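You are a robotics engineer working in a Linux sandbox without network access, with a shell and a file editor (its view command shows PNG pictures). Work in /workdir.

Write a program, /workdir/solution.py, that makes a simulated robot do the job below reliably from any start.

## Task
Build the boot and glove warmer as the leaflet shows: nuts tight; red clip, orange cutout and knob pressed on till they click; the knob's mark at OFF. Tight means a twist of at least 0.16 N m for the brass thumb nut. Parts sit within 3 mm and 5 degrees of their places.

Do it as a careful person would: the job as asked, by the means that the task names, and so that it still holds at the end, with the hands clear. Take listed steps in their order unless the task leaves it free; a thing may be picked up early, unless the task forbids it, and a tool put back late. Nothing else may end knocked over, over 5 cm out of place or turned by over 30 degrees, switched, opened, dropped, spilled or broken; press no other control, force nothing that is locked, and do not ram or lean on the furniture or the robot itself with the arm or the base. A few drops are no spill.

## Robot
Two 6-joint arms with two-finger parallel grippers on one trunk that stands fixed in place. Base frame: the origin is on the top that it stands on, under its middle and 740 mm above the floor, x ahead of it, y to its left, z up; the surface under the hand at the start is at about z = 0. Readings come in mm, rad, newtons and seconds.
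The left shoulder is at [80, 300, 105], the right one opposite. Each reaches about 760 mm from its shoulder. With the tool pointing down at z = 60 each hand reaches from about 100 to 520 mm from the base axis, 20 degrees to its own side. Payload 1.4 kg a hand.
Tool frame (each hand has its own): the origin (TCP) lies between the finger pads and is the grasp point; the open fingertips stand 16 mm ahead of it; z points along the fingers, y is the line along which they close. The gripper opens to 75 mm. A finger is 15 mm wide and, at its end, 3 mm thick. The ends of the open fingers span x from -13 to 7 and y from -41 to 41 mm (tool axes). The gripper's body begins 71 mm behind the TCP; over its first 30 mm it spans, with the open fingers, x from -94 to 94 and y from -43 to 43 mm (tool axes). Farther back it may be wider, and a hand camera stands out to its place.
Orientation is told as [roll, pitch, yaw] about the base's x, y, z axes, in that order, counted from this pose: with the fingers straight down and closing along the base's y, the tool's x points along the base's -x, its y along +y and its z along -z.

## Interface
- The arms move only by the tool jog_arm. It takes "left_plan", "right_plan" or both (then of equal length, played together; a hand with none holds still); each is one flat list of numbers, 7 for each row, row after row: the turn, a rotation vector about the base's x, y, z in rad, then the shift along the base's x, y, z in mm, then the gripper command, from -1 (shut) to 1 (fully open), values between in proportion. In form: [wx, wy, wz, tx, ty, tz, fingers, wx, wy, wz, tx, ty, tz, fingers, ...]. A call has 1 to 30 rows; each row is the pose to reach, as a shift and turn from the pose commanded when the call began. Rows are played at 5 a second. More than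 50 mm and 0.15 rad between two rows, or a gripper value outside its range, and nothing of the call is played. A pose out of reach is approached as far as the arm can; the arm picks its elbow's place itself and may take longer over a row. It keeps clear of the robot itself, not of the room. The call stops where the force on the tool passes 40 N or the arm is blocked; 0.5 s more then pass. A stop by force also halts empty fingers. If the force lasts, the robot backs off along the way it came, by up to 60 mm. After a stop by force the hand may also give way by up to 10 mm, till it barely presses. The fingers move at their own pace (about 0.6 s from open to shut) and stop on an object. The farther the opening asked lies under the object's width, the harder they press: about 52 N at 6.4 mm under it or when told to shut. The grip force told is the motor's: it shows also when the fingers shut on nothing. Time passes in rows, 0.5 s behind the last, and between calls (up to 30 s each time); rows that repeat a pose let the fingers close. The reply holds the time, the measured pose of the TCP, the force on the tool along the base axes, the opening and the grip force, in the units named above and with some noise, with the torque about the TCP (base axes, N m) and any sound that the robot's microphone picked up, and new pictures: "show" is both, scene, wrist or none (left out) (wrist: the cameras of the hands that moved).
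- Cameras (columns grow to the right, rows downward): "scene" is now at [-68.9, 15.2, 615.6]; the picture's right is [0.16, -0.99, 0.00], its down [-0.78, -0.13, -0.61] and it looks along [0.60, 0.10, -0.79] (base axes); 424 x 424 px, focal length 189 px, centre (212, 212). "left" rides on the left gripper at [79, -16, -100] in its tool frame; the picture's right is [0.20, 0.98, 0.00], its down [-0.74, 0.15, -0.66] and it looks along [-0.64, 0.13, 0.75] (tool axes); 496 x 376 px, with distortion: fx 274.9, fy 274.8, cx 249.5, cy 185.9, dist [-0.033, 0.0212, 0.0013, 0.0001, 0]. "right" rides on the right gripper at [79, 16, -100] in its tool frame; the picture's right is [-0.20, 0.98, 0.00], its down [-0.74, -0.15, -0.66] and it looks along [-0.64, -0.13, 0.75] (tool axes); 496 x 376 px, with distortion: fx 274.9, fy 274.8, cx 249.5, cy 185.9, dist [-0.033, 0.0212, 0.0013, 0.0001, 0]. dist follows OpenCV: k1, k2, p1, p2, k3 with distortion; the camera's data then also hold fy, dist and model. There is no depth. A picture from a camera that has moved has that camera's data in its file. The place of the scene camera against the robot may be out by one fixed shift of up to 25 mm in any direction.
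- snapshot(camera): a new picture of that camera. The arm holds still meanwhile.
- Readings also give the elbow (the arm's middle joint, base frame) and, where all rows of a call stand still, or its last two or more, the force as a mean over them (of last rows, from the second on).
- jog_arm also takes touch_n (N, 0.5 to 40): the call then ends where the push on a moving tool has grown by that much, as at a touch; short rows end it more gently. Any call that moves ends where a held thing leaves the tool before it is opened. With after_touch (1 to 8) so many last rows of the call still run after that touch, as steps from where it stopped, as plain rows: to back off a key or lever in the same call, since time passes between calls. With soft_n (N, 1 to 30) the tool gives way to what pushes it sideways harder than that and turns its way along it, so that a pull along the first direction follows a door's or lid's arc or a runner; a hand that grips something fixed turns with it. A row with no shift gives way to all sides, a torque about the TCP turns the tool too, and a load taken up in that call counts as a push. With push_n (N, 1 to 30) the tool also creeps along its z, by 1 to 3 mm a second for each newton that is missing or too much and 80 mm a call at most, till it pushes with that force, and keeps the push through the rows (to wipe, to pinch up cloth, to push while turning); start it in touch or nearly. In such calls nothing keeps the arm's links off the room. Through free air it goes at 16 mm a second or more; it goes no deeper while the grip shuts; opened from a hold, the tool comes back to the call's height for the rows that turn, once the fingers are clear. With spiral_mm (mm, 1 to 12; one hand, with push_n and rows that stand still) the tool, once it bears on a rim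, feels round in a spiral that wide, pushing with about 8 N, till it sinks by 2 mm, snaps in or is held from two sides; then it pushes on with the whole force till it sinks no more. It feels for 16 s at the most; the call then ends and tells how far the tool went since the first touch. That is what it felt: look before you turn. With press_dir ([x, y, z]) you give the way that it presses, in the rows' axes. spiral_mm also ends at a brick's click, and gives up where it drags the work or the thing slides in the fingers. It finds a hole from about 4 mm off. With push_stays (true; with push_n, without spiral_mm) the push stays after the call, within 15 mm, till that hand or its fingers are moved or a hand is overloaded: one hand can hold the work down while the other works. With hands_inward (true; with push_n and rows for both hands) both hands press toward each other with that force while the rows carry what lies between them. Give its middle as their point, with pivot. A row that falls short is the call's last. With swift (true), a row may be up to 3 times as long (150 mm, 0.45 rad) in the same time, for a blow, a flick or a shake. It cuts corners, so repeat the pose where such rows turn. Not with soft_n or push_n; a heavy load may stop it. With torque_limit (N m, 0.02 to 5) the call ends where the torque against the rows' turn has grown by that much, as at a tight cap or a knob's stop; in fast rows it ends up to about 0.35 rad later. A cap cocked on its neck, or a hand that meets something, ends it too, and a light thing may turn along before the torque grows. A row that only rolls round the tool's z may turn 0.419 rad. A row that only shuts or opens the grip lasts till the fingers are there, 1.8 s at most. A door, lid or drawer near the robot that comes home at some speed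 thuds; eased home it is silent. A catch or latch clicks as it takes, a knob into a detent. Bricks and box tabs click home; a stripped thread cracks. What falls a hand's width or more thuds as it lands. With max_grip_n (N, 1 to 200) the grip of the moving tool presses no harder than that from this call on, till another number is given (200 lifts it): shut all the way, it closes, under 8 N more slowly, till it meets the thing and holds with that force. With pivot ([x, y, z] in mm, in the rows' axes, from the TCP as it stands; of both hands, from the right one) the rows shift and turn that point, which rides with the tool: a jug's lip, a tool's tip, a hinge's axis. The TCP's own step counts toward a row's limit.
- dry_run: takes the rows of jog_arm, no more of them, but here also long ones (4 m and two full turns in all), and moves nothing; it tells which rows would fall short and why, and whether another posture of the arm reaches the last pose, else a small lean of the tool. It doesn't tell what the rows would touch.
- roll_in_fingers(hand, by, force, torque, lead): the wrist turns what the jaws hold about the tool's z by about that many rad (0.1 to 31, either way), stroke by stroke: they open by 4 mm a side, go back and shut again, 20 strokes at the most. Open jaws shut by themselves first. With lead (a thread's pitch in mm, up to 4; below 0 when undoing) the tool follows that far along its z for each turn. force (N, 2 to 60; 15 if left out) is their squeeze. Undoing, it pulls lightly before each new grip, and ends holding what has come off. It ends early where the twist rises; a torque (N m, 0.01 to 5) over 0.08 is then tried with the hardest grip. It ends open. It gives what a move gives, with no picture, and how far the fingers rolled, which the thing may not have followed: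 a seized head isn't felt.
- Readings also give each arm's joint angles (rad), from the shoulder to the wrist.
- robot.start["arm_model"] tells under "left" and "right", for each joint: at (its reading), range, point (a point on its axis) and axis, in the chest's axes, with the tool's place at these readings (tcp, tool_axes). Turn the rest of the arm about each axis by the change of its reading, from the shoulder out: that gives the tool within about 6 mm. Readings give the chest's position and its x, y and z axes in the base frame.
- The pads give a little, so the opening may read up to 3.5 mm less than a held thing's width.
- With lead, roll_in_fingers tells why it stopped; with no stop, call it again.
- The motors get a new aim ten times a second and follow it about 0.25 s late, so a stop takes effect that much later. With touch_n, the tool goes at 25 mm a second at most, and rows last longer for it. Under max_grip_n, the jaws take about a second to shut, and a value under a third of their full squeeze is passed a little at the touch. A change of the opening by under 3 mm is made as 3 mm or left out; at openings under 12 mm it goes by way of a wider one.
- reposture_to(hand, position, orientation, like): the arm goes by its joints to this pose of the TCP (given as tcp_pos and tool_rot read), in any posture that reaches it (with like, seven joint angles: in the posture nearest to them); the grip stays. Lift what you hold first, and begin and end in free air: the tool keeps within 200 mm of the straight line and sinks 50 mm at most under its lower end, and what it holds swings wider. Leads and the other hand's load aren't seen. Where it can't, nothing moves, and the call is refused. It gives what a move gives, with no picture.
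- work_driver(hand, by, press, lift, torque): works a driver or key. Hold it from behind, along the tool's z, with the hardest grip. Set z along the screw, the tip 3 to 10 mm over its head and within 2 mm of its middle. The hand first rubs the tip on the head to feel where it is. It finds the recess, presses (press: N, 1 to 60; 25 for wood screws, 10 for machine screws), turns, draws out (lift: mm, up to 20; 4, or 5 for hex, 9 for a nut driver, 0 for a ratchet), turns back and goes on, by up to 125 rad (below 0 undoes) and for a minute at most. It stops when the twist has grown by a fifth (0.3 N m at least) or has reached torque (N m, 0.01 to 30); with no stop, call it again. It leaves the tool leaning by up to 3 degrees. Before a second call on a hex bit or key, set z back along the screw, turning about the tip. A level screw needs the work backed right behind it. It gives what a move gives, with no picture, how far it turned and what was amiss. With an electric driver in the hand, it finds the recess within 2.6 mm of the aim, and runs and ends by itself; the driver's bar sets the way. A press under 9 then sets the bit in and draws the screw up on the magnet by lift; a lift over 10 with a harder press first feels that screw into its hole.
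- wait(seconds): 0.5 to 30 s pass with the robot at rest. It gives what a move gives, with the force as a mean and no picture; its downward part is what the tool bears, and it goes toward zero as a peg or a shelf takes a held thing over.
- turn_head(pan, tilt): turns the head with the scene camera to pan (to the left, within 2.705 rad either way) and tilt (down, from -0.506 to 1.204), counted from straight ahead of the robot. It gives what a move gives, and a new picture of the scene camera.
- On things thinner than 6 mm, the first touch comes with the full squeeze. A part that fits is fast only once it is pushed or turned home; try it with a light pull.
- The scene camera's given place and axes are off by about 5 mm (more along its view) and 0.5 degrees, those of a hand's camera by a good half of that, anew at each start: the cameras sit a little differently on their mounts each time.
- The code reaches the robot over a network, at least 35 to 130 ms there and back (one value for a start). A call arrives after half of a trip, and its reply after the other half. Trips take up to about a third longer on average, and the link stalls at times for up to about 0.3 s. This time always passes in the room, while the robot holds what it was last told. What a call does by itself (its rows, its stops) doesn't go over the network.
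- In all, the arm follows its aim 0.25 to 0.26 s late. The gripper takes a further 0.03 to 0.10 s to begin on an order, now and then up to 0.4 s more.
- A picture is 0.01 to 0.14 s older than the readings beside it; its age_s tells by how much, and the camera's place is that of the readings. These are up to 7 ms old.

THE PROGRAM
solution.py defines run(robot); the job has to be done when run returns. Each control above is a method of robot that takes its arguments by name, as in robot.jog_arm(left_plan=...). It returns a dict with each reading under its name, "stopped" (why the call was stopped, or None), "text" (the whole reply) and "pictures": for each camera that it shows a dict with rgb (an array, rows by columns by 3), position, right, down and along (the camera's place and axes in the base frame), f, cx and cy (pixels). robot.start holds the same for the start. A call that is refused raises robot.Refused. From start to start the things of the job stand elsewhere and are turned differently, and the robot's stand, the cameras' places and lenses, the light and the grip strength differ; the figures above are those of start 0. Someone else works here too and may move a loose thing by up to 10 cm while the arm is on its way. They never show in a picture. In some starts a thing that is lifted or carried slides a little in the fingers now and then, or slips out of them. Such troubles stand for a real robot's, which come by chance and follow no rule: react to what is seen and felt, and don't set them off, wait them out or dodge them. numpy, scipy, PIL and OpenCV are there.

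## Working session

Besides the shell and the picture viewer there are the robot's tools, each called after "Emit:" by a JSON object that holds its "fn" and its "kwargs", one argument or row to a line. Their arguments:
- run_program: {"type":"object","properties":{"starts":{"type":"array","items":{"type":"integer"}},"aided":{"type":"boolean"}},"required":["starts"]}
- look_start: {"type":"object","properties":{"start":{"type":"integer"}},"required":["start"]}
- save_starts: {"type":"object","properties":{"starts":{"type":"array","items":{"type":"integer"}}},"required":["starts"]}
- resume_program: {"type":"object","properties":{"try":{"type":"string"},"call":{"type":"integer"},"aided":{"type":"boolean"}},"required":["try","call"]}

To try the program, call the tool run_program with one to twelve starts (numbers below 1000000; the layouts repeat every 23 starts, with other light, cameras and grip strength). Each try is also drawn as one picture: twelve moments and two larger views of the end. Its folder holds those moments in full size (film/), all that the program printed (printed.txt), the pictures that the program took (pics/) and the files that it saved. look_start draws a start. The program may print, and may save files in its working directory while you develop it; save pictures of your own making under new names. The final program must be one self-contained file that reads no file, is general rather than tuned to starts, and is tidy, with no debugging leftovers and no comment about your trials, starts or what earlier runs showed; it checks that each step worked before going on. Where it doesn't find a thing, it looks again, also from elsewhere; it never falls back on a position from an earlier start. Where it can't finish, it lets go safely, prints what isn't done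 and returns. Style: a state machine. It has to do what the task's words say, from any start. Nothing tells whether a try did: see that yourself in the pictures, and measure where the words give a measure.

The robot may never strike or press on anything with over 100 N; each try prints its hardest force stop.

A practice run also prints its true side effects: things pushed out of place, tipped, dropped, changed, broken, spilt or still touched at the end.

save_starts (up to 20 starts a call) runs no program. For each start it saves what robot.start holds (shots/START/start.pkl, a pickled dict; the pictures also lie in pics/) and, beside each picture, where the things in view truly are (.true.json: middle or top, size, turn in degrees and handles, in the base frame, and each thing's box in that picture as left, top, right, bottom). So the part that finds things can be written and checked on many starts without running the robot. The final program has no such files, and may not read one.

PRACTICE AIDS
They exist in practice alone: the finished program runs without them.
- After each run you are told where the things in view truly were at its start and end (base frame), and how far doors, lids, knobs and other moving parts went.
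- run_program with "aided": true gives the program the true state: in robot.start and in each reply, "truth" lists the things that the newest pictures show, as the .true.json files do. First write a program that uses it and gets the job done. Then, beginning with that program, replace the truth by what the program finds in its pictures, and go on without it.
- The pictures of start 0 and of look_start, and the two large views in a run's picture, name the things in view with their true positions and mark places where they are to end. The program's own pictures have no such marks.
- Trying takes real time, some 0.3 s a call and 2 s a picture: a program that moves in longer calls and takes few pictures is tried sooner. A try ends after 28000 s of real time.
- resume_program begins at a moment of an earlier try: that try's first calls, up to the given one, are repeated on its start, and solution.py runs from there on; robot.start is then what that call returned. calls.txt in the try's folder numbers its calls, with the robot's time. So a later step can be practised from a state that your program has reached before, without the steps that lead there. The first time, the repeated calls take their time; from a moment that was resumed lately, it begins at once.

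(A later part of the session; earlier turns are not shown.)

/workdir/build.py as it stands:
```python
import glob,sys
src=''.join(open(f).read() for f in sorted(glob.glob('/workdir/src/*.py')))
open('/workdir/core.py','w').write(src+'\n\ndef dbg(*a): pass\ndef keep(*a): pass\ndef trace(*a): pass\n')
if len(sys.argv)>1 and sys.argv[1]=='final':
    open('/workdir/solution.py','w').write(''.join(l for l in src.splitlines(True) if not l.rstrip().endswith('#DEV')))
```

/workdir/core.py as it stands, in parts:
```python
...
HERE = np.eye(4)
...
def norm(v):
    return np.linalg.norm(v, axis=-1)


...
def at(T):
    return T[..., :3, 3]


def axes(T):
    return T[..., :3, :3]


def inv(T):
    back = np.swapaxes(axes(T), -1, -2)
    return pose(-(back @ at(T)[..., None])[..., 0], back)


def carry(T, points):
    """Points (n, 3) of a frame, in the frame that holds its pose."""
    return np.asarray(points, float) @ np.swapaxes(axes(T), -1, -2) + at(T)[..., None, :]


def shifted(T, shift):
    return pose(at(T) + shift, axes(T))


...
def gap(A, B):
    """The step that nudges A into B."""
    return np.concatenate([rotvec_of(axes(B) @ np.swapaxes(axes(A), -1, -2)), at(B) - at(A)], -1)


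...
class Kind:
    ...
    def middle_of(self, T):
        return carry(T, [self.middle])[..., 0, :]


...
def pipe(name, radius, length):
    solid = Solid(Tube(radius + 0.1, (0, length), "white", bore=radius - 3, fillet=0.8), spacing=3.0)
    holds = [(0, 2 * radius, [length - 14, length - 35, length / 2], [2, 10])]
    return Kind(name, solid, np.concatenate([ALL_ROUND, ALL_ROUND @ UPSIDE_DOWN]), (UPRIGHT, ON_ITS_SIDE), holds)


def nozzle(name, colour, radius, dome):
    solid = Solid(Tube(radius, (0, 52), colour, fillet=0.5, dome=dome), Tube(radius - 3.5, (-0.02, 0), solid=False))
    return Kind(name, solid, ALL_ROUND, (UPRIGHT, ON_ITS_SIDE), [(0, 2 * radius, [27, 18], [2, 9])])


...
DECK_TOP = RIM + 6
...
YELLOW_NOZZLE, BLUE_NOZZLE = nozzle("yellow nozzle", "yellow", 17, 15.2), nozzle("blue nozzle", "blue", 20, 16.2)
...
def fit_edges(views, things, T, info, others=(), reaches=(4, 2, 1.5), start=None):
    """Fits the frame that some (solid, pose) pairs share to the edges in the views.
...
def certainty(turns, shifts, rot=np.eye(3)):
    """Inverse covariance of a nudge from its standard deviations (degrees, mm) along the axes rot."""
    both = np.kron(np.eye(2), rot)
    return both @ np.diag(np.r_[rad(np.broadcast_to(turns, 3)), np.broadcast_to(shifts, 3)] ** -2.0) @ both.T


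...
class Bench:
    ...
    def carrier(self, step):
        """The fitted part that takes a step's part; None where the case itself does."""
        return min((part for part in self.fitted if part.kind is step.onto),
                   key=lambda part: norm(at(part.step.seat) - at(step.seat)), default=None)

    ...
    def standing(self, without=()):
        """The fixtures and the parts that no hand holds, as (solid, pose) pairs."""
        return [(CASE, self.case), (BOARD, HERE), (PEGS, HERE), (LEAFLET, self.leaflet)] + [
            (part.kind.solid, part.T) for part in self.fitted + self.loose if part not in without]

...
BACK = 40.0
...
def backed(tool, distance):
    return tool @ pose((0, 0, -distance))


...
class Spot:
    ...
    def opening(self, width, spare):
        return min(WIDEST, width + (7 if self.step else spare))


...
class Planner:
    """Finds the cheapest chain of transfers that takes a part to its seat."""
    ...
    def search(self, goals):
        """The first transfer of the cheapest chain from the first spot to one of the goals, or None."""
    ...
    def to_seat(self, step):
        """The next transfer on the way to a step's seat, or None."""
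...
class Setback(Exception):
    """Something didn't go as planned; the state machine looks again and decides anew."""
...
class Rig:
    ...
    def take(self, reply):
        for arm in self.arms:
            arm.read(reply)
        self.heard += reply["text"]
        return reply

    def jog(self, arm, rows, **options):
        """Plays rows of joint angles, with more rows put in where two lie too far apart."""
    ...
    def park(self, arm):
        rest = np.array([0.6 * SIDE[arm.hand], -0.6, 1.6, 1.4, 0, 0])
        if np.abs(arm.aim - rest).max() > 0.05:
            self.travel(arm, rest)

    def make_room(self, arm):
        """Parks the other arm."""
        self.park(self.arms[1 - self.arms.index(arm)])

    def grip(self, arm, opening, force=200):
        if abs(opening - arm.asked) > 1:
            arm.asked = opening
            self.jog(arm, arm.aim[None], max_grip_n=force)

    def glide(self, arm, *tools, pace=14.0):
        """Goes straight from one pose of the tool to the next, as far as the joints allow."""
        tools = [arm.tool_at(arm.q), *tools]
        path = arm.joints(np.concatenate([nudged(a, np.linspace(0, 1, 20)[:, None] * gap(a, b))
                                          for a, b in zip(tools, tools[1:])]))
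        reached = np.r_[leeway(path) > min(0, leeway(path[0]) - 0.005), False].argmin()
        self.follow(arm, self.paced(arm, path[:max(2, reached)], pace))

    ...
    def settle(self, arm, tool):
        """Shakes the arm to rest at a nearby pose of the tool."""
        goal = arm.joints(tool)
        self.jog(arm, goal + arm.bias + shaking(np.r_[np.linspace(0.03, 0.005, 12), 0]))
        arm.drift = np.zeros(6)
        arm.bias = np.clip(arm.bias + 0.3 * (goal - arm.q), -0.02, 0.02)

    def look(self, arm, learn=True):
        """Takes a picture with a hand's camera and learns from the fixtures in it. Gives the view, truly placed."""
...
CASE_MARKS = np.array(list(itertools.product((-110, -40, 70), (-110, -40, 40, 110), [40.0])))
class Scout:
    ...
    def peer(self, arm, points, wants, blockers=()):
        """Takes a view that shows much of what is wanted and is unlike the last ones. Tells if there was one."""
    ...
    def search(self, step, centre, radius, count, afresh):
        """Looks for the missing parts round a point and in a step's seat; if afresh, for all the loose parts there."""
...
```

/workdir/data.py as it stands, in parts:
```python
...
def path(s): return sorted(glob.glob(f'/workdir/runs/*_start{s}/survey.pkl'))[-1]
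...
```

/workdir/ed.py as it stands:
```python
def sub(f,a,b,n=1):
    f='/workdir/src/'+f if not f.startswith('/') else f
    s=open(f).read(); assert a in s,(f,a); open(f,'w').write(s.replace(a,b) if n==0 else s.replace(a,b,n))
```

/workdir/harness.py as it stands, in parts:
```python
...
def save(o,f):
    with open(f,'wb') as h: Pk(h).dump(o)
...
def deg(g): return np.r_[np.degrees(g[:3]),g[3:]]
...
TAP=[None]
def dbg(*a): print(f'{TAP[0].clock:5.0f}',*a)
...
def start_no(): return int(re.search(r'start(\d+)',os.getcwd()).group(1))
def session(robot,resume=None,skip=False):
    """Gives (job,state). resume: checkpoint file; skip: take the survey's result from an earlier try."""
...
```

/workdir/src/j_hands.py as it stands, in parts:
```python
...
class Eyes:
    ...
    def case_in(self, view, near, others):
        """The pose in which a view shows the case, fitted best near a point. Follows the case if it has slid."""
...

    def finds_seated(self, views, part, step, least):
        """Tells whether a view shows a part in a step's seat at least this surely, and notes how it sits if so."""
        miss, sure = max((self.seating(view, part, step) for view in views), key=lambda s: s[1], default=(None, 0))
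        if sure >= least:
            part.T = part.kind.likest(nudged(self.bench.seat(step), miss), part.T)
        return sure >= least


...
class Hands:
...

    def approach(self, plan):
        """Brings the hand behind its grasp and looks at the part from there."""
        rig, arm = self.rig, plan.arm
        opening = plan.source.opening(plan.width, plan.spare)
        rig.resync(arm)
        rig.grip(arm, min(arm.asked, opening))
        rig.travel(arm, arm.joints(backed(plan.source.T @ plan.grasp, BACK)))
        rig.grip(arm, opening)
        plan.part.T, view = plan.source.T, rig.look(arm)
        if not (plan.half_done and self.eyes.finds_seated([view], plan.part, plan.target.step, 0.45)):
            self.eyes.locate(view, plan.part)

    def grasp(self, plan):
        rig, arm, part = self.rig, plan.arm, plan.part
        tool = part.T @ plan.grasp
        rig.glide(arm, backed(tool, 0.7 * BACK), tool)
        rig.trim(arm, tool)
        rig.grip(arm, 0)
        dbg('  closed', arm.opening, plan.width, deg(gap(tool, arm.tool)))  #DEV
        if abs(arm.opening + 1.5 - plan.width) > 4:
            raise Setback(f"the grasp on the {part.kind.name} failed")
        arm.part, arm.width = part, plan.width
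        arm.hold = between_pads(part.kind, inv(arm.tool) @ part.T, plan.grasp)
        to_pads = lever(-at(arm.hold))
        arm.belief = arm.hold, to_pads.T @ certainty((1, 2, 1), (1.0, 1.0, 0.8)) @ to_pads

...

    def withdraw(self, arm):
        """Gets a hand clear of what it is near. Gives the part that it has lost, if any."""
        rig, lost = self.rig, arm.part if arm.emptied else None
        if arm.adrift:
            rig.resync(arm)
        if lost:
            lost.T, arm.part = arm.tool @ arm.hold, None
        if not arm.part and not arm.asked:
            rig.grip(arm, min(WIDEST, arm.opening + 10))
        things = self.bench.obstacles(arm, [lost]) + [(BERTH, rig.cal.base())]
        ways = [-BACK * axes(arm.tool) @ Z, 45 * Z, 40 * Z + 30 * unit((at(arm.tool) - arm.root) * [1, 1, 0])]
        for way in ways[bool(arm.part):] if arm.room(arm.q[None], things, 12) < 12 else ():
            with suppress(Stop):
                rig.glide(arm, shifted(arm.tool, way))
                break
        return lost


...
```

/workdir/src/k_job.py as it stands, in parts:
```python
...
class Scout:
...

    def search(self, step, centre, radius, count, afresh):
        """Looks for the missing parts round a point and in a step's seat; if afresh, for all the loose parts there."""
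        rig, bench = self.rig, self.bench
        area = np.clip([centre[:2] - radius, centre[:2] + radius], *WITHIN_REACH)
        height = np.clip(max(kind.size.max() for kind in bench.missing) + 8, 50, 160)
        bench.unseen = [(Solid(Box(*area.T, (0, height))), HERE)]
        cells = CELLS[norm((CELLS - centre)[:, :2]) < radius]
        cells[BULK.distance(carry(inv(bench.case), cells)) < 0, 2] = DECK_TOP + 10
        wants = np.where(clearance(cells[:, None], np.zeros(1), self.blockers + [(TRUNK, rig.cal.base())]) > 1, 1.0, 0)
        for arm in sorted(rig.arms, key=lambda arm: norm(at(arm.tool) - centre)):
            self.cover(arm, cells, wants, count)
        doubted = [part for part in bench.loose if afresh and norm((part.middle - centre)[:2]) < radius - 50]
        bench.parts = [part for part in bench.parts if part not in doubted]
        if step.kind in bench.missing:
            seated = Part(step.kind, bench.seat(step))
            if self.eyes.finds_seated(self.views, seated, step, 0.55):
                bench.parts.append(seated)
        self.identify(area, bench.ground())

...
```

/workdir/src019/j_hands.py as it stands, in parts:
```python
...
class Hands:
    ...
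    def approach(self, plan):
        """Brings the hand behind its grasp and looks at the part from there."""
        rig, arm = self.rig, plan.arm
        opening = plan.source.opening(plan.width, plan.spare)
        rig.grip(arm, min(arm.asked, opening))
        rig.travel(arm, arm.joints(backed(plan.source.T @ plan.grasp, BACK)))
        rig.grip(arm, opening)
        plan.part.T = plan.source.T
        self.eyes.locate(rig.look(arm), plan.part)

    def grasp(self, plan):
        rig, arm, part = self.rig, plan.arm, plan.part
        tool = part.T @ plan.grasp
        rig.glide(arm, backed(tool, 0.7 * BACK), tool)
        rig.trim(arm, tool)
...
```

```bash
cd /workdir && python3 build.py && cat > solution.py <<'EOF'
import sys,os
os.environ['OPENBLAS_NUM_THREADS']='1'
sys.path.insert(0,'/workdir')
from harness import *
def truth_offsets(robot):
    tr=robot.fresh or []
    case=[t for t in tr if t['name'].endswith('case') or 'base' in t['name']]
    print([ (t['name'],np.round(t['centre'],1).tolist(),t.get('turn')) for t in tr])
def run(robot):
    n=start_no();f=sorted(glob.glob(f'/workdir/runs/020_start{n}/ck*.pkl'),key=lambda f:int(re.search(r'ck(\d+)',f).group(1)))[-1]
    job,state=session(robot,f)
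    robot=TAP[0];rig=job.rig;bench=job.bench;scout=job.scout
    rig.take(robot.wait(seconds=0.5))
    nozzles=[p for p in bench.fitted if 'nozzle' in p.kind.name]
    marks=np.vstack([carry(bench.case,CASE_MARKS),*[[at(p.T)+52*Z]*3 for p in nozzles]])
    for arm in rig.arms:
        for k in range(3):
            if not scout.peer(arm,marks,np.ones(len(marks))): continue
            v=scout.views[-1]
            print(arm.hand,v.eye,v.sighting.support,v.sighting.count)
            for p in nozzles:
                seat=bench.seat(p.step);pipe=bench.carrier(p.step)
                f1=fit_edges([v],[(p.kind.solid,HERE)],seat,certainty(1,(4,4,0.5)),bench.standing([p]),(7,4,2,1.5))
                f2=fit_edges([v],[(pipe.kind.solid,HERE),(p.kind.solid,inv(pipe.step.seat)@p.step.seat)],bench.seat(pipe.step),certainty((2,2,0.1),(0.4,0.4,0.3)),bench.standing([p,pipe]),(7,4,2,1.5))
                T2=f2.T@inv(pipe.step.seat)@p.step.seat
                print('  ',p.kind.name,at(p.step.seat),p.kind.middle_of(f1.T)-p.kind.middle_of(seat),round(f1.support,2),f1.count,'|',p.kind.middle_of(T2)-p.kind.middle_of(seat),round(f2.support,2),f2.count)
            pickle.dump(robot.fresh,open(f'truth{robot.n}.pkl','wb'))
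    truth_offsets(robot)
    print(deg(gap(HERE,bench.case)))
    for arm in rig.arms: rig.park(arm)
    save((job,'choose',robot.n),f'ck{robot.n}.pkl');print('saved',robot.n)
EOF
for s in 31 34 40 25; do ls runs/020_start$s/ck*.pkl | sed 's/.*ck//;s/.pkl//' | sort -n | tail -1; done
```

```text
826
812
878
808
```

Emit:
{"fn": "resume_program", "kwargs": {
  "try": "020_start31",
  "call": 826,
  "aided": true
}}

```text
start 31: the program ran to its end; ended at 1683 s after 20 calls; force stops 1, the hardest at 40 N; side effects: none; picture: runs/024_start31/film.png
truly, at the start (base frame, mm): white fan wheel middle [445.0, 5.0, 20.0], turned -90.0 degrees; copper heater block middle [460.0, -117.0, 26.0], turned 6.0 degrees; green dust filter middle [343.0, -253.0, 9.0], turned 90.0 degrees; black charcoal filter middle [537.0, -73.0, 8.0], turned -12.0 degrees; black warmer deck middle [212.0, 543.0, 22.0], turned -129.0 degrees; long air pipe middle [599.0, 621.0, 15.0], turned -88.0 degrees; blue boot nozzle middle [514.0, 518.0, 30.0], turned -114.0 degrees; short air pipe middle [398.0, 441.0, 51.0], turned -135.0 degrees; yellow glove nozzle middle [285.0, -85.0, 32.0], turned -90.0 degrees; blue boot nozzle middle [466.0, 154.0, 32.0], turned -145.0 degrees; short air pipe middle [479.0, 220.0, 51.0], turned 136.0 degrees; yellow glove nozzle middle [297.0, -191.0, 32.0], turned -52.0 degrees; orange thermal cutout middle [518.0, -217.0, 8.0], turned 80.0 degrees; brass thumb nut middle [375.0, -110.0, 14.0], turned -90.0 degrees; brass thumb nut middle [451.0, -241.0, 8.0], turned 160.0 degrees; white timer knob middle [285.0, 5.0, 16.0], turned -90.0 degrees
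truly, at the end (base frame, mm): black warmer deck middle [349.0, 203.0, 82.0], turned -91.0 degrees; long air pipe middle [391.0, 150.0, 147.0], turned 128.0 degrees; blue boot nozzle middle [393.0, 255.0, 232.0], turned -114.0 degrees; short air pipe middle [307.0, 256.0, 117.0], turned -167.0 degrees; yellow glove nozzle middle [307.0, 256.0, 172.0], turned -43.0 degrees; long air pipe middle [392.0, 255.0, 147.0], turned -167.0 degrees; blue boot nozzle middle [393.0, 150.0, 232.0], turned 141.0 degrees; short air pipe middle [306.0, 152.0, 117.0], turned 116.0 degrees; yellow glove nozzle middle [306.0, 151.0, 172.0], turned -20.0 degrees; brass thumb nut middle [351.0, 312.0, 80.0], turned -101.0 degrees; brass thumb nut middle [346.0, 96.0, 80.0], turned -66.0 degrees; white timer knob middle [239.0, 207.0, 46.0], turned -91.0 degrees; grey warmer case middle [324.0, 205.0, 47.0], turned -91.0 degrees; brown parts board middle [345.0, 205.0, 11.0], turned -90.0 degrees
```

```bash
cd /workdir && cat runs/024_start31/log.txt
```

```text
 1642   [view 830]
left [-30.8  45.  426.2] 0.8174739308829402 146
   blue nozzle [ 42.  52. 206.] [ 1.3  0.5 -0.2] 0.74 56 | [ 1.6  0.5 -0. ] 0.83 123
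   yellow nozzle [-42. -52. 146.] [-1.1  0.1 -0.1] 0.84 55 | [-1.1  0.4 -0. ] 0.78 68
   yellow nozzle [-42.  52. 146.] [-0.9  0.3 -0. ] 0.79 29 | [-0.8  0.3 -0. ] 0.75 30
   blue nozzle [ 42. -52. 206.] [ 2.4 -1.5  0.1] 0.87 70 | [ 2.4 -1.7 -0. ] 0.9 140
 1652   [view 833]
left [ -8.3  34.3 401.5] 0.7822830627495055 274
   blue nozzle [ 42.  52. 206.] [ 2.4 -0.7 -0.3] 0.73 62 | [ 2.8 -0.6 -0. ] 0.76 119
   yellow nozzle [-42. -52. 146.] [ 0.3 -2.3 -0. ] 0.86 43 | [ 0.2 -2.8 -0.1] 0.79 70
   yellow nozzle [-42.  52. 146.] [ 0.2 -0.9 -0. ] 0.84 44 | [ 0.2 -0.8 -0. ] 0.82 43
   blue nozzle [ 42. -52. 206.] [0. 0. 0.] 0.0 0 | [ 3.5 -2.9 -0.1] 0.9 48
 1655   [view 835]
left [-172.4 -111.4  319.7] 0.7443612485064505 454
   blue nozzle [ 42.  52. 206.] [3.1 0.3 0.1] 0.89 32 | [ 3.2  0.4 -0. ] 0.82 108
   yellow nozzle [-42. -52. 146.] [-0.2 -1.7 -0.2] 0.75 67 | [-0.3 -2.  -0. ] 0.76 99
   yellow nozzle [-42.  52. 146.] [-0.1 -0.5 -0.2] 0.8 68 | [-0.1 -0.7 -0. ] 0.8 101
   blue nozzle [ 42. -52. 206.] [ 3.6 -2.   0.5] 0.78 73 | [ 4.2 -2.   0.2] 0.79 133
 1662   [view 839]
right [ -22.6 -141.5  453.7] 0.7982934067694961 366
   blue nozzle [ 42.  52. 206.] [ 2.7 -1.2  0. ] 0.99 8 | [ 3.4 -1.2 -0. ] 0.95 66
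   yellow nozzle [-42. -52. 146.] [ 0.4 -2.5 -0.2] 0.71 60 | [ 0.4 -2.5 -0.1] 0.76 77
   yellow nozzle [-42.  52. 146.] [ 0.4 -0.9 -0. ] 1.0 6 | [ 1.1 -0.8 -0. ] 0.84 30
   blue nozzle [ 42. -52. 206.] [ 3.6 -2.6 -0.2] 0.8 68 | [ 3.7 -2.8 -0.1] 0.85 133
 1671   [view 842]
right [ -85.9 -188.6  384.1] 0.7882022960295647 546
   blue nozzle [ 42.  52. 206.] [ 2.2 -0.   0.2] 0.93 73 | [2.3 0.2 0.1] 0.89 148
   yellow nozzle [-42. -52. 146.] [-0.1 -2.6 -0. ] 0.8 66 | [-0.  -2.7 -0. ] 0.79 94
   yellow nozzle [-42.  52. 146.] [-0.5 -0.6 -0.1] 0.8 69 | [-0.4 -0.8 -0. ] 0.81 102
   blue nozzle [ 42. -52. 206.] [ 3.2 -2.4  0. ] 0.99 27 | [ 3.3 -2.6 -0. ] 0.93 90
 1678   [view 845]
right [-113.3 -201.8  325.4] 0.7642216721529753 562
   blue nozzle [ 42.  52. 206.] [ 2.7 -0.3  0.1] 0.9 41 | [ 2.9 -0.1 -0.1] 0.86 84
   yellow nozzle [-42. -52. 146.] [ 0.  -2.5  0. ] 0.88 53 | [ 0.1 -2.6  0. ] 0.85 84
   yellow nozzle [-42.  52. 146.] [-0.2 -0.9 -0.1] 0.88 68 | [-0.2 -1.1 -0. ] 0.87 102
   blue nozzle [ 42. -52. 206.] [0. 0. 0.] 0.0 0 | [ 4.7 -2.7 -0.1] 0.88 45
[('white fan wheel', [351.0, 266.0, 36.0], None), ('copper heater block', [349.0, 210.0, 32.0], None), ('green dust filter', [348.0, 169.0, 35.0], None), ('black charcoal filter', [347.0, 132.0, 35.0], None), ('black warmer deck', [349.0, 203.0, 82.0], None), ('long air pipe', [391.0, 150.0, 147.0], None), ('blue boot nozzle', [393.0, 255.0, 232.0], None), ('short air pipe', [307.0, 256.0, 117.0], None), ('yellow glove nozzle', [307.0, 256.0, 172.0], None), ('long air pipe', [392.0, 255.0, 147.0], None), ('blue boot nozzle', [393.0, 150.0, 232.0], None), ('short air pipe', [306.0, 152.0, 117.0], None), ('yellow glove nozzle', [306.0, 151.0, 172.0], None), ('orange thermal cutout', [403.0, 208.0, 27.0], None), ('brass thumb nut',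 [351.0, 312.0, 80.0], None), ('brass thumb nut', [346.0, 96.0, 80.0], None)]
[ 0.   0.  -0.6  4.9 -2.6  0. ]
saved 846
```

```bash
cd /workdir && ls runs/024_start31/film; python3 -c "
from PIL import Image
im=Image.open('runs/024_start31/film.png');print(im.size)"
```

```text
00_0s.png
01_42s.png
02_110s.png
03_182s.png
04_260s.png
05_402s.png
06_556s.png
07_864s.png
08_1011s.png
09_1182s.png
10_1455s.png
11_1683s.png
(1280, 1000)
```

View /workdir/runs/024_start31/film.png

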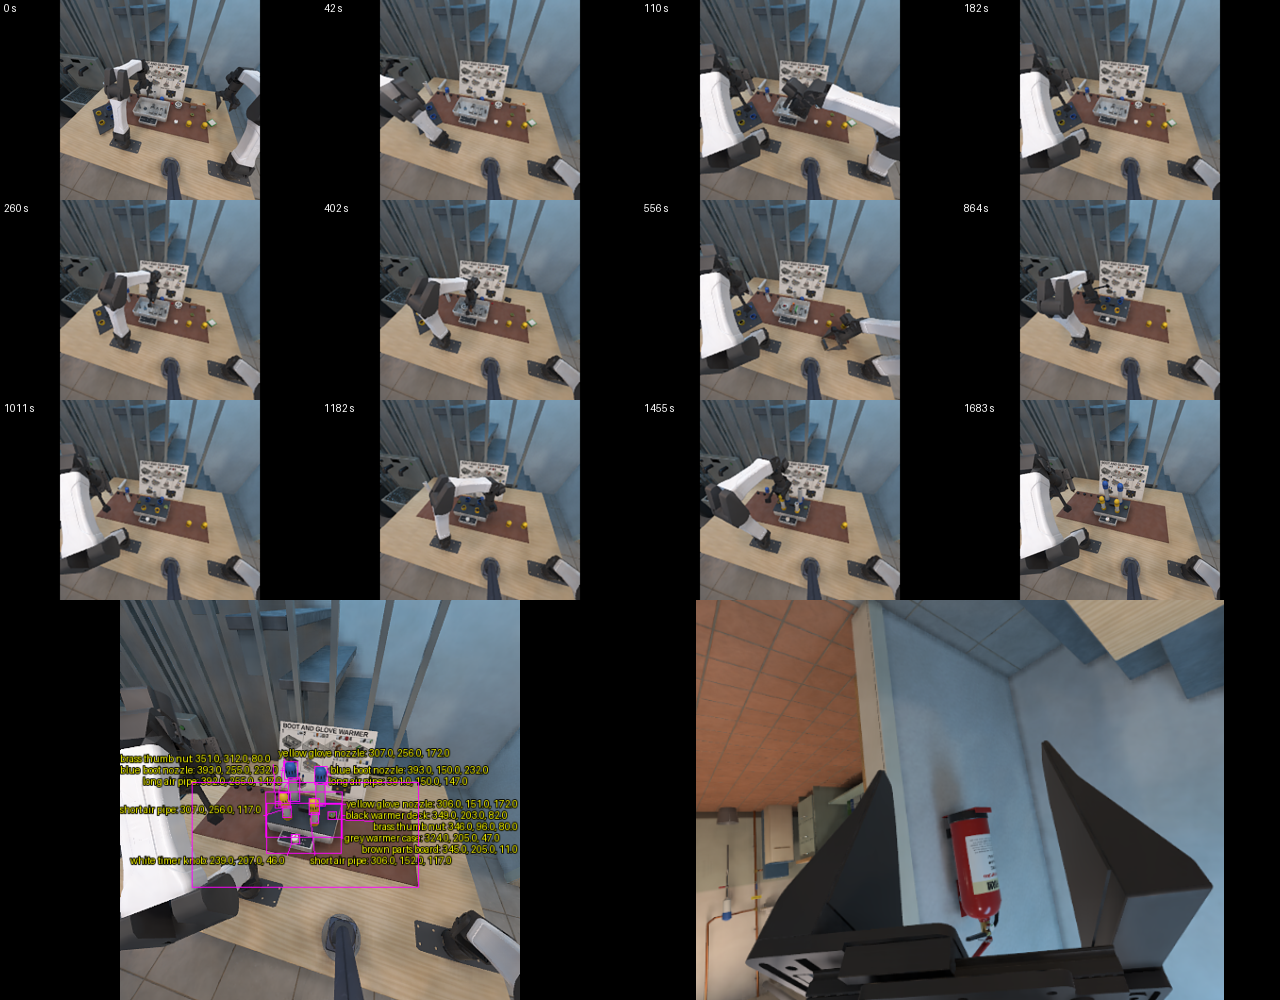

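```bash
cd /workdir && rm -rf src023 && cp -r src src023 && cat ed.py && python3 - <<'EOF'
from ed import sub
sub('j_hands.py','''    def finds_seated(self, views''','''    def askew(self, views, nozzle):
        """How far the lean of its pipe puts a nozzle beside its place. None where the views don't tell."""
        pipe = self.bench.carrier(nozzle.step)
        on_top = inv(pipe.step.seat) @ nozzle.step.seat
        fit = fit_edges(views, [(pipe.kind.solid, HERE), (nozzle.kind.solid, on_top)], self.bench.seat(pipe.step),
                        certainty((2, 2, 0.1), (0.7, 0.7, 0.3)), self.bench.standing([pipe, nozzle]), (7, 4, 2, 1.5))
        miss = nozzle.kind.middle_of(fit.T @ on_top) - nozzle.kind.middle_of(self.bench.seat(nozzle.step))
        dbg('  askew', nozzle.kind.name, at(nozzle.step.seat), miss, round(fit.support, 2), fit.count)  #DEV
        return miss * [1, 1, 0] if fit.support > 0.55 and fit.count > 40 else None

    def finds_seated(self, views''')
sub('j_hands.py','''    def approach(self, plan):
        """Brings the hand behind its grasp and looks at the part from there."""
''','''    def face(self, plan):
        """Brings the open hand behind its grasp. Gives the view from there."""
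''')
sub('j_hands.py','''        plan.part.T, view = plan.source.T, rig.look(arm)
        if not (plan.half_done''','''        plan.part.T = plan.source.T
        return rig.look(arm)

    def approach(self, plan):
        """Brings the hand behind its grasp and finds the part from there."""
        view = self.face(plan)
        if not (plan.half_done''')
sub('j_hands.py','''    def grasp(self, plan):
        rig, arm, part = self.rig, plan.arm, plan.part
        tool = part.T @ plan.grasp
        rig.glide(arm, backed(tool, 0.7 * BACK), tool)
''','''    def close_on(self, plan, tool):
        rig, arm = self.rig, plan.arm
        rig.glide(arm, backed(tool, 0.7 * BACK), tool)
''')
sub('j_hands.py','''            raise Setback(f"the grasp on the {part.kind.name} failed")
        arm.part, arm.width = part, plan.width
''','''            raise Setback(f"the grasp on the {plan.part.kind.name} failed")

    def grasp(self, plan):
        arm, part = plan.arm, plan.part
        self.close_on(plan, part.T @ plan.grasp)
        arm.part, arm.width = part, plan.width
''')
sub('j_hands.py','''    def withdraw(self, arm):''','''    def set_upright(self, plan, askew):
        """Takes hold of a nozzle and moves it back by as much as it stands beside its place."""
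        rig, arm, part = self.rig, plan.arm, plan.part
        view = self.face(plan)
        seen = fit_edges([view], [(part.kind.solid, HERE)], part.T, certainty(0.5, (3, 3, 1)),
                         self.bench.standing([part]), (7, 4, 2, 1.5))
        dbg('  seen', round(seen.support, 2), seen.count, deg(gap(part.T, seen.T)))  #DEV
        tool = arm.tool @ inv(view.tool) @ seen.T @ plan.grasp
        self.close_on(plan, tool)
        goal = shifted(arm.tool, (at(tool) - at(arm.tool)) * (axes(tool) @ Y) @ np.ones(3) * (axes(tool) @ Y) - askew)
        dbg('  goal', deg(gap(arm.tool, goal)))  #DEV
        rig.settle(arm, goal)
        dbg('  settled', deg(gap(arm.tool, goal)), arm.force)  #DEV
        rig.jog(arm, arm.q[None])
        rig.grip(arm, plan.source.opening(plan.width, plan.spare))
        dbg('  opened', deg(gap(arm.tool, goal)), arm.force)  #DEV
        rig.glide(arm, backed(arm.tool, BACK))

    def withdraw(self, arm):''')
sub('k_job.py','''    def search(self, step, centre''','''    def plumb(self):
        """Looks at the nozzles and the case together. Gives how far each nozzle stands beside its place."""
        bench, views = self.bench, []
        nozzles = [part for part in bench.fitted if part.kind in (YELLOW_NOZZLE, BLUE_NOZZLE)]
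        marks = np.vstack([carry(bench.case, CASE_MARKS), *[[part.middle + 26 * Z] * 2 for part in nozzles]])
        for arm in 3 * sorted(bench.arms, key=lambda arm: norm(arm.root - at(bench.case)))[:1] + bench.arms:
            if len(views) < 2 and self.peer(arm, marks, np.ones(len(marks))) and self.views[-1].sighting.count > 250:
                view = self.views[-1]
                shown = self.eyes.case_in(view, at(bench.case) + DECK_TOP * Z, bench.standing())
                view.camera = bench.case @ inv(shown) @ view.camera
                views.append(view)
        self.views, bench.jostled = [], False
        return {part: miss for part in nozzles if (miss := self.eyes.askew(views, part)) is not None}

    def search(self, step, centre''')
EOF
python3 build.py && cat > solution.py <<'EOF'
import sys,os
os.environ['OPENBLAS_NUM_THREADS']='1'
sys.path.insert(0,'/workdir')
from harness import *
def truth_offsets(robot):
    print('TRUTH',[ (t['name'][:6],np.round(t['centre'],1).tolist()) for t in robot.fresh or [] if 'nozzle' in t['name'] or 'pipe' in t['name'] or 'deck' in t['name']])
def run(robot):
    n=start_no();f=sorted(glob.glob(f'/workdir/runs/020_start{n}/ck*.pkl'),key=lambda f:int(re.search(r'ck(\d+)',f).group(1)))[-1]
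    job,state=session(robot,f)
    robot=TAP[0];rig=job.rig;bench=job.bench;scout=job.scout
    rig.take(robot.wait(seconds=0.5))
    try:
      for k in range(6):
        m=scout.plumb();truth_offsets(robot)
        p=max(m,key=lambda p:norm(m[p]))
        if k==5: break
        p.T=shifted(bench.seat(p.step),m[p])
        plan=Planner(bench,p).to_seat(p.step);print(plan)
        rig.make_room(plan.arm)
        job.hands.set_upright(plan,m[p])
    except Exception: traceback.print_exc(file=sys.stdout)
    for arm in rig.arms: rig.park(arm)
EOF
```

```text
def sub(f,a,b,n=1):
    f='/workdir/src/'+f if not f.startswith('/') else f
    s=open(f).read(); assert a in s,(f,a); open(f,'w').write(s.replace(a,b) if n==0 else s.replace(a,b,n))
```

Emit:
{"fn": "resume_program", "kwargs": {
  "try": "020_start31",
  "call": 826,
  "aided": true
}}

```text
start 31: the program ran to its end; ended at 1830 s after 107 calls; force stops 0; side effects: none; picture: runs/025_start31/film.png
truly, at the start (base frame, mm): white fan wheel middle [445.0, 5.0, 20.0], turned -90.0 degrees; copper heater block middle [460.0, -117.0, 26.0], turned 6.0 degrees; green dust filter middle [343.0, -253.0, 9.0], turned 90.0 degrees; black charcoal filter middle [537.0, -73.0, 8.0], turned -12.0 degrees; black warmer deck middle [212.0, 543.0, 22.0], turned -129.0 degrees; long air pipe middle [599.0, 621.0, 15.0], turned -88.0 degrees; blue boot nozzle middle [514.0, 518.0, 30.0], turned -114.0 degrees; short air pipe middle [398.0, 441.0, 51.0], turned -135.0 degrees; yellow glove nozzle middle [285.0, -85.0, 32.0], turned -90.0 degrees; blue boot nozzle middle [466.0, 154.0, 32.0], turned -145.0 degrees; short air pipe middle [479.0, 220.0, 51.0], turned 136.0 degrees; yellow glove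 nozzle middle [297.0, -191.0, 32.0], turned -52.0 degrees; orange thermal cutout middle [518.0, -217.0, 8.0], turned 80.0 degrees; brass thumb nut middle [375.0, -110.0, 14.0], turned -90.0 degrees; brass thumb nut middle [451.0, -241.0, 8.0], turned 160.0 degrees; white timer knob middle [285.0, 5.0, 16.0], turned -90.0 degrees
truly, at the end (base frame, mm): black warmer deck middle [349.0, 203.0, 82.0], turned -91.0 degrees; long air pipe middle [390.0, 150.0, 147.0], turned 129.0 degrees; blue boot nozzle middle [391.0, 255.0, 232.0], turned -113.0 degrees; short air pipe middle [307.0, 256.0, 117.0], turned -167.0 degrees; yellow glove nozzle middle [307.0, 256.0, 172.0], turned -43.0 degrees; long air pipe middle [392.0, 255.0, 147.0], turned -167.0 degrees; blue boot nozzle middle [388.0, 149.0, 232.0], turned 139.0 degrees; short air pipe middle [306.0, 152.0, 117.0], turned 116.0 degrees; yellow glove nozzle middle [306.0, 153.0, 172.0], turned -20.0 degrees; brass thumb nut middle [351.0, 312.0, 80.0], turned -101.0 degrees; brass thumb nut middle [346.0, 96.0, 80.0], turned -66.0 degrees; white timer knob middle [239.0, 207.0, 46.0], turned -91.0 degrees; grey warmer case middle [324.0, 205.0, 47.0], turned -91.0 degrees; brown parts board middle [345.0, 205.0, 11.0], turned -90.0 degrees
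```

```bash
cd /workdir && cat runs/025_start31/log.txt | cut -c1-420
```

```text
 1642   [view 830]
 1651   [view 833]
 1651   case 0.77 441 [ 0.4  0.5 -0.3 -0.1 -0.7 -1.4] sight 0.78 278
 1655   [view 835]
 1655   case 0.68 615 [ 0.   0.4 -0.2 -0.5 -1.1  0.5] sight 0.75 458
 1655   askew blue nozzle [ 42.  52. 206.] [ 1.1  1.9 -0.1] 0.79 234
 1655   askew yellow nozzle [-42. -52. 146.] [-1.  -1.1 -0.2] 0.74 168
 1655   askew yellow nozzle [-42.  52. 146.] [-1.2  0.6 -0.5] 0.8 145
 1655   askew blue nozzle [ 42. -52. 206.] [ 2.7 -0.5  0.1] 0.85 181
TRUTH [('black ', [349.0, 203.0, 82.0]), ('long a', [391.0, 150.0, 147.0]), ('blue b', [393.0, 255.0, 232.0]), ('short ', [307.0, 256.0, 117.0]), ('yellow', [307.0, 256.0, 172.0]), ('long a', [392.0, 255.0, 147.0]), ('blue b', [393.0, 150.0, 232.0]), ('short ', [306.0, 152.0, 117.0]), ('yellow', [306.0, 151.0, 172.0])]
blue nozzle left c5.1 w40 t30>30 [ 49. -56. 206.]>[ 46. -55. 206.] hold[12. -0. 25.]
 1656   resync [-0.9 -0.3  0.3  2.3 -3.1  2.1] []
 1661   [view 839]
 1661   seen 0.84 72 [-0.  -0.  -0.  -0.4 -0.3  0.5]
 1664   trim [-0.2  0.1  0.  -0.1 -0.7  1.3]
 1665   trim [-0.2 -0.1 -0.1  0.5 -0.4  1.3]
 1666   closed 38.4 40 [ 0.2  0.4 -0.  -0.4 -0.2 -0.4]
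 1666   goal [ 0.   0.   0.  -2.5  0.9 -0. ]
 1670   settled [-0.1  0.2 -0.1 -0.2 -0.3 -0.3] [0.6 0.4 1. ]
 1672   opened [-0.   0.1 -0.1 -0.2 -0.2 -0.2] [0.3 0.1 0.3]
 1678   [view 850]
 1678   case 0.59 874 [-0.1 -0.1 -0.6 -0.2 -1.4  0.2] sight 0.69 568
 1684   [view 853]
 1684   case 0.72 499 [-0.1 -0.3 -0.3 -0.3 -0.9 -0.2] sight 0.81 304
 1684   askew blue nozzle [ 42.  52. 206.] [2.9 0.1 0.5] 0.81 246
 1684   askew yellow nozzle [-42. -52. 146.] [ 0.7 -1.6  0.3] 0.79 160
 1684   askew yellow nozzle [-42.  52. 146.] [ 0.4 -0.9  0. ] 0.72 93
 1684   askew blue nozzle [ 42. -52. 206.] [ 2.  -0.6  0.3] 0.91 249
TRUTH [('black ', [349.0, 203.0, 82.0]), ('long a', [390.0, 151.0, 147.0]), ('blue b', [393.0, 255.0, 232.0]), ('short ', [307.0, 256.0, 117.0]), ('yellow', [307.0, 256.0, 172.0]), ('long a', [392.0, 255.0, 147.0]), ('blue b', [391.0, 151.0, 232.0]), ('short ', [306.0, 152.0, 117.0]), ('yellow', [306.0, 151.0, 172.0])]
blue nozzle left c5.2 w40 t30>30 [ 50.  49. 206.]>[ 47.  49. 206.] hold[12. -0. 32.]
 1686   resync [-0.4  0.5 -0.  -0.1 -1.4 -0.8] []
 1691   [view 857]
 1691   seen 0.84 72 [-0.2 -0.  -0.  -0.7  1.   0.4]
 1694   trim [-0.1 -0.2 -0.1  0.2  0.   1.2]
 1695   trim [-0.  -0.  -0.  -1.1  0.6  0.6]
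 1696   closed 38.7 40 [ 0.   0.   0.   1.3 -0.6 -0.6]
 1696   goal [ 0.   0.   0.  -2.8  0.2 -0. ]
 1700   settled [-0.2  0.3  0.1 -0.6  0.7 -0.9] [-0.2  0.3  0.4]
 1702   opened [-0.2  0.3  0.1 -0.6  0.7 -0.9] [-0.2  0.8 -0.3]
 1708   [view 868]
 1708   case 0.7 662 [ 0.1 -0.2 -0.3 -0.2 -0.7 -0.1] sight 0.76 400
 1716   [view 871]
 1716   case 0.7 537 [-0.1  0.  -0.6 -0.2 -1.5  0.2] sight 0.73 372
 1716   askew blue nozzle [ 42.  52. 206.] [0.1 0.5 0.2] 0.8 283
 1716   askew yellow nozzle [-42. -52. 146.] [ 0.4 -1.  -0. ] 0.82 91
 1716   askew yellow nozzle [-42.  52. 146.] [ 0.2 -0.5 -0. ] 0.73 70
 1716   askew blue nozzle [ 42. -52. 206.] [1.5 0.1 0.2] 0.84 288
TRUTH [('black ', [349.0, 203.0, 82.0]), ('long a', [390.0, 151.0, 147.0]), ('blue b', [391.0, 255.0, 232.0]), ('short ', [307.0, 256.0, 117.0]), ('yellow', [307.0, 256.0, 172.0]), ('long a', [392.0, 255.0, 147.0]), ('blue b', [391.0, 151.0, 232.0]), ('short ', [306.0, 152.0, 117.0]), ('yellow', [306.0, 151.0, 172.0])]
blue nozzle left c5.1 w40 t30>30 [ 48. -55. 206.]>[ 46. -55. 206.] hold[12. -0. 32.]
 1718   resync [ 0.5  0.3 -0.3  0.5  0.1 -1.3] []
 1723   [view 875]
 1723   seen 0.84 72 [-0.2  0.   0.  -1.   0.4 -0.1]
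 1726   trim [-0.  -0.1  0.2  0.3 -0.6  0. ]
 1726   trim [-0.  -0.1  0.2  0.3 -0.6  0. ]
 1728   closed 39.0 40 [-0.2  0.   0.1 -0.4  0.4 -0. ]
 1728   goal [ 0.   0.   0.  -1.5 -0.3  0. ]
 1731   settled [-0.   0.2  0.1 -0.3 -0.3 -0.3] [-2.4  1.1 -3.3]
 1732   opened [-0.   0.3  0.2 -0.3 -0.4 -0.2] [ 0.3 -0.9 -0.6]
 1739   [view 885]
 1747   [view 888]
 1747   case 0.7 683 [ 0.3 -0.4 -0.1  0.  -0.2  0.7] sight 0.78 379
 1752   [view 890]
 1752   case 0.74 797 [-0.9  0.1 -0.6 -0.2 -1.9  0.4] sight 0.73 475
 1752   askew blue nozzle [ 42.  52. 206.] [ 1.8  3.6 -0. ] 0.73 177
 1752   askew yellow nozzle [-42. -52. 146.] [-0.3 -3.9 -0.5] 0.56 177
 1752   askew yellow nozzle [-42.  52. 146.] [ 0.5  2.1 -0. ] 0.67 113
 1752   askew blue nozzle [ 42. -52. 206.] [ 2.9  3.2 -0.1] 0.66 222
TRUTH [('black ', [349.0, 203.0, 82.0]), ('long a', [390.0, 151.0, 147.0]), ('blue b', [391.0, 255.0, 232.0]), ('short ', [307.0, 256.0, 117.0]), ('yellow', [307.0, 256.0, 172.0]), ('long a', [392.0, 255.0, 147.0]), ('blue b', [390.0, 151.0, 232.0]), ('short ', [306.0, 152.0, 117.0]), ('yellow', [306.0, 151.0, 172.0])]
blue nozzle left c5.5 w40 t30>30 [ 48. -54. 206.]>[ 46. -57. 206.] hold[12. -0. 32.]
 1754   resync [ 0.4 -0.7 -0.4 -1.4  1.1  2.5] []
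 1757   [view 894]
 1757   seen 0.88 72 [-0.1 -0.  -0.  -2.3  0.2  0.1]
 1760   trim [-0.5 -0.9  0.2  2.9 -1.1  3.4]
 1761   trim [ 0.1  0.1 -0.1  0.4  0.2 -1.4]
 1763   closed 38.4 40 [-0.2 -0.4  0.2  1.1 -0.7  2. ]
 1763   goal [ 0.   0.   0.  -2.8 -3.2 -0. ]
 1766   settled [-0.1  0.3  0.  -0.4  0.  -0.3] [ 1.1 -0.1  0.9]
 1768   opened [-0.   0.3  0.  -0.4  0.1 -0.3] [-0.8 -0.4  0.3]
 1775   [view 905]
 1783   [view 908]
 1783   case 0.66 761 [ 0.4 -0.4  0.2  0.3  0.  -0.3] sight 0.74 517
 1790   [view 911]
 1792   [view 913]
 1792   case 0.77 543 [-0.4 -0.1  0.2  0.  -1.7 -0.9] sight 0.82 268
 1792   askew blue nozzle [ 42.  52. 206.] [ 2.2  1.  -0.1] 0.8 238
 1792   askew yellow nozzle [-42. -52. 146.] [ 1.9 -2.   0.1] 0.67 191
 1792   askew yellow nozzle [-42.  52. 146.] [0.2 0.7 0.1] 0.72 182
 1792   askew blue nozzle [ 42. -52. 206.] [-0.1 -2.6 -0.1] 0.71 293
TRUTH [('black ', [349.0, 203.0, 82.0]), ('long a', [389.0, 150.0, 147.0]), ('blue b', [391.0, 255.0, 232.0]), ('short ', [307.0, 256.0, 117.0]), ('yellow', [307.0, 256.0, 172.0]), ('long a', [392.0, 255.0, 147.0]), ('blue b', [388.0, 148.0, 232.0]), ('short ', [306.0, 152.0, 117.0]), ('yellow', [306.0, 151.0, 172.0])]
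yellow nozzle left c4.3 w34 t23>23 [-37. -58. 146.]>[-38. -56. 146.] hold[ 9. -0. 34.]
 1794   resync [ 0.   1.   0.4 -0.2 -0.3 -1.6] []
 1799   [view 917]
 1799   seen 0.72 66 [-0.1  0.1  0.  -1.3  3.6 -0.2]
 1802   trim [ 0.  -0.1 -0.1  0.4  0.2  1.1]
 1802   trim [ 0.  -0.1 -0.1  0.4  0.2  1.1]
 1804   closed 32.3 34 [ 0.1  0.3 -0.   0.4 -0.6 -2.2]
 1804   goal [ 0.   0.   0.  -1.7  2.3 -0. ]
 1807   settled [ 0.2  0.3  0.2 -0.3  1.2 -1.4] [ 0.  -0.2 -0.5]
 1809   opened [ 0.2  0.2  0.3 -0.2  1.4 -1.4] [-0.6 -0.4  0.5]
 1816   [view 927]
 1818   [view 929]
 1818   case 0.65 864 [ 0.6 -0.1  0.  -0.2 -0.1  0.4] sight 0.78 663
 1825   [view 932]
 1825   case 0.69 803 [ 0.4 -0.1  0.   0.2 -0.1 -0.7] sight 0.77 538
 1825   askew blue nozzle [ 42.  52. 206.] [1.3 2.6 0.1] 0.87 282
 1825   askew yellow nozzle [-42. -52. 146.] [0.7 1.4 0.2] 0.74 93
 1825   askew yellow nozzle [-42.  52. 146.] [0.6 0.9 0. ] 0.84 80
 1825   askew blue nozzle [ 42. -52. 206.] [ 0.1 -0.3  0.4] 0.77 299
TRUTH [('black ', [349.0, 203.0, 82.0]), ('long a', [390.0, 150.0, 147.0]), ('blue b', [391.0, 255.0, 232.0]), ('short ', [307.0, 256.0, 117.0]), ('yellow', [307.0, 256.0, 172.0]), ('long a', [392.0, 255.0, 147.0]), ('blue b', [388.0, 149.0, 232.0]), ('short ', [306.0, 152.0, 117.0]), ('yellow', [306.0, 153.0, 172.0])]
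```

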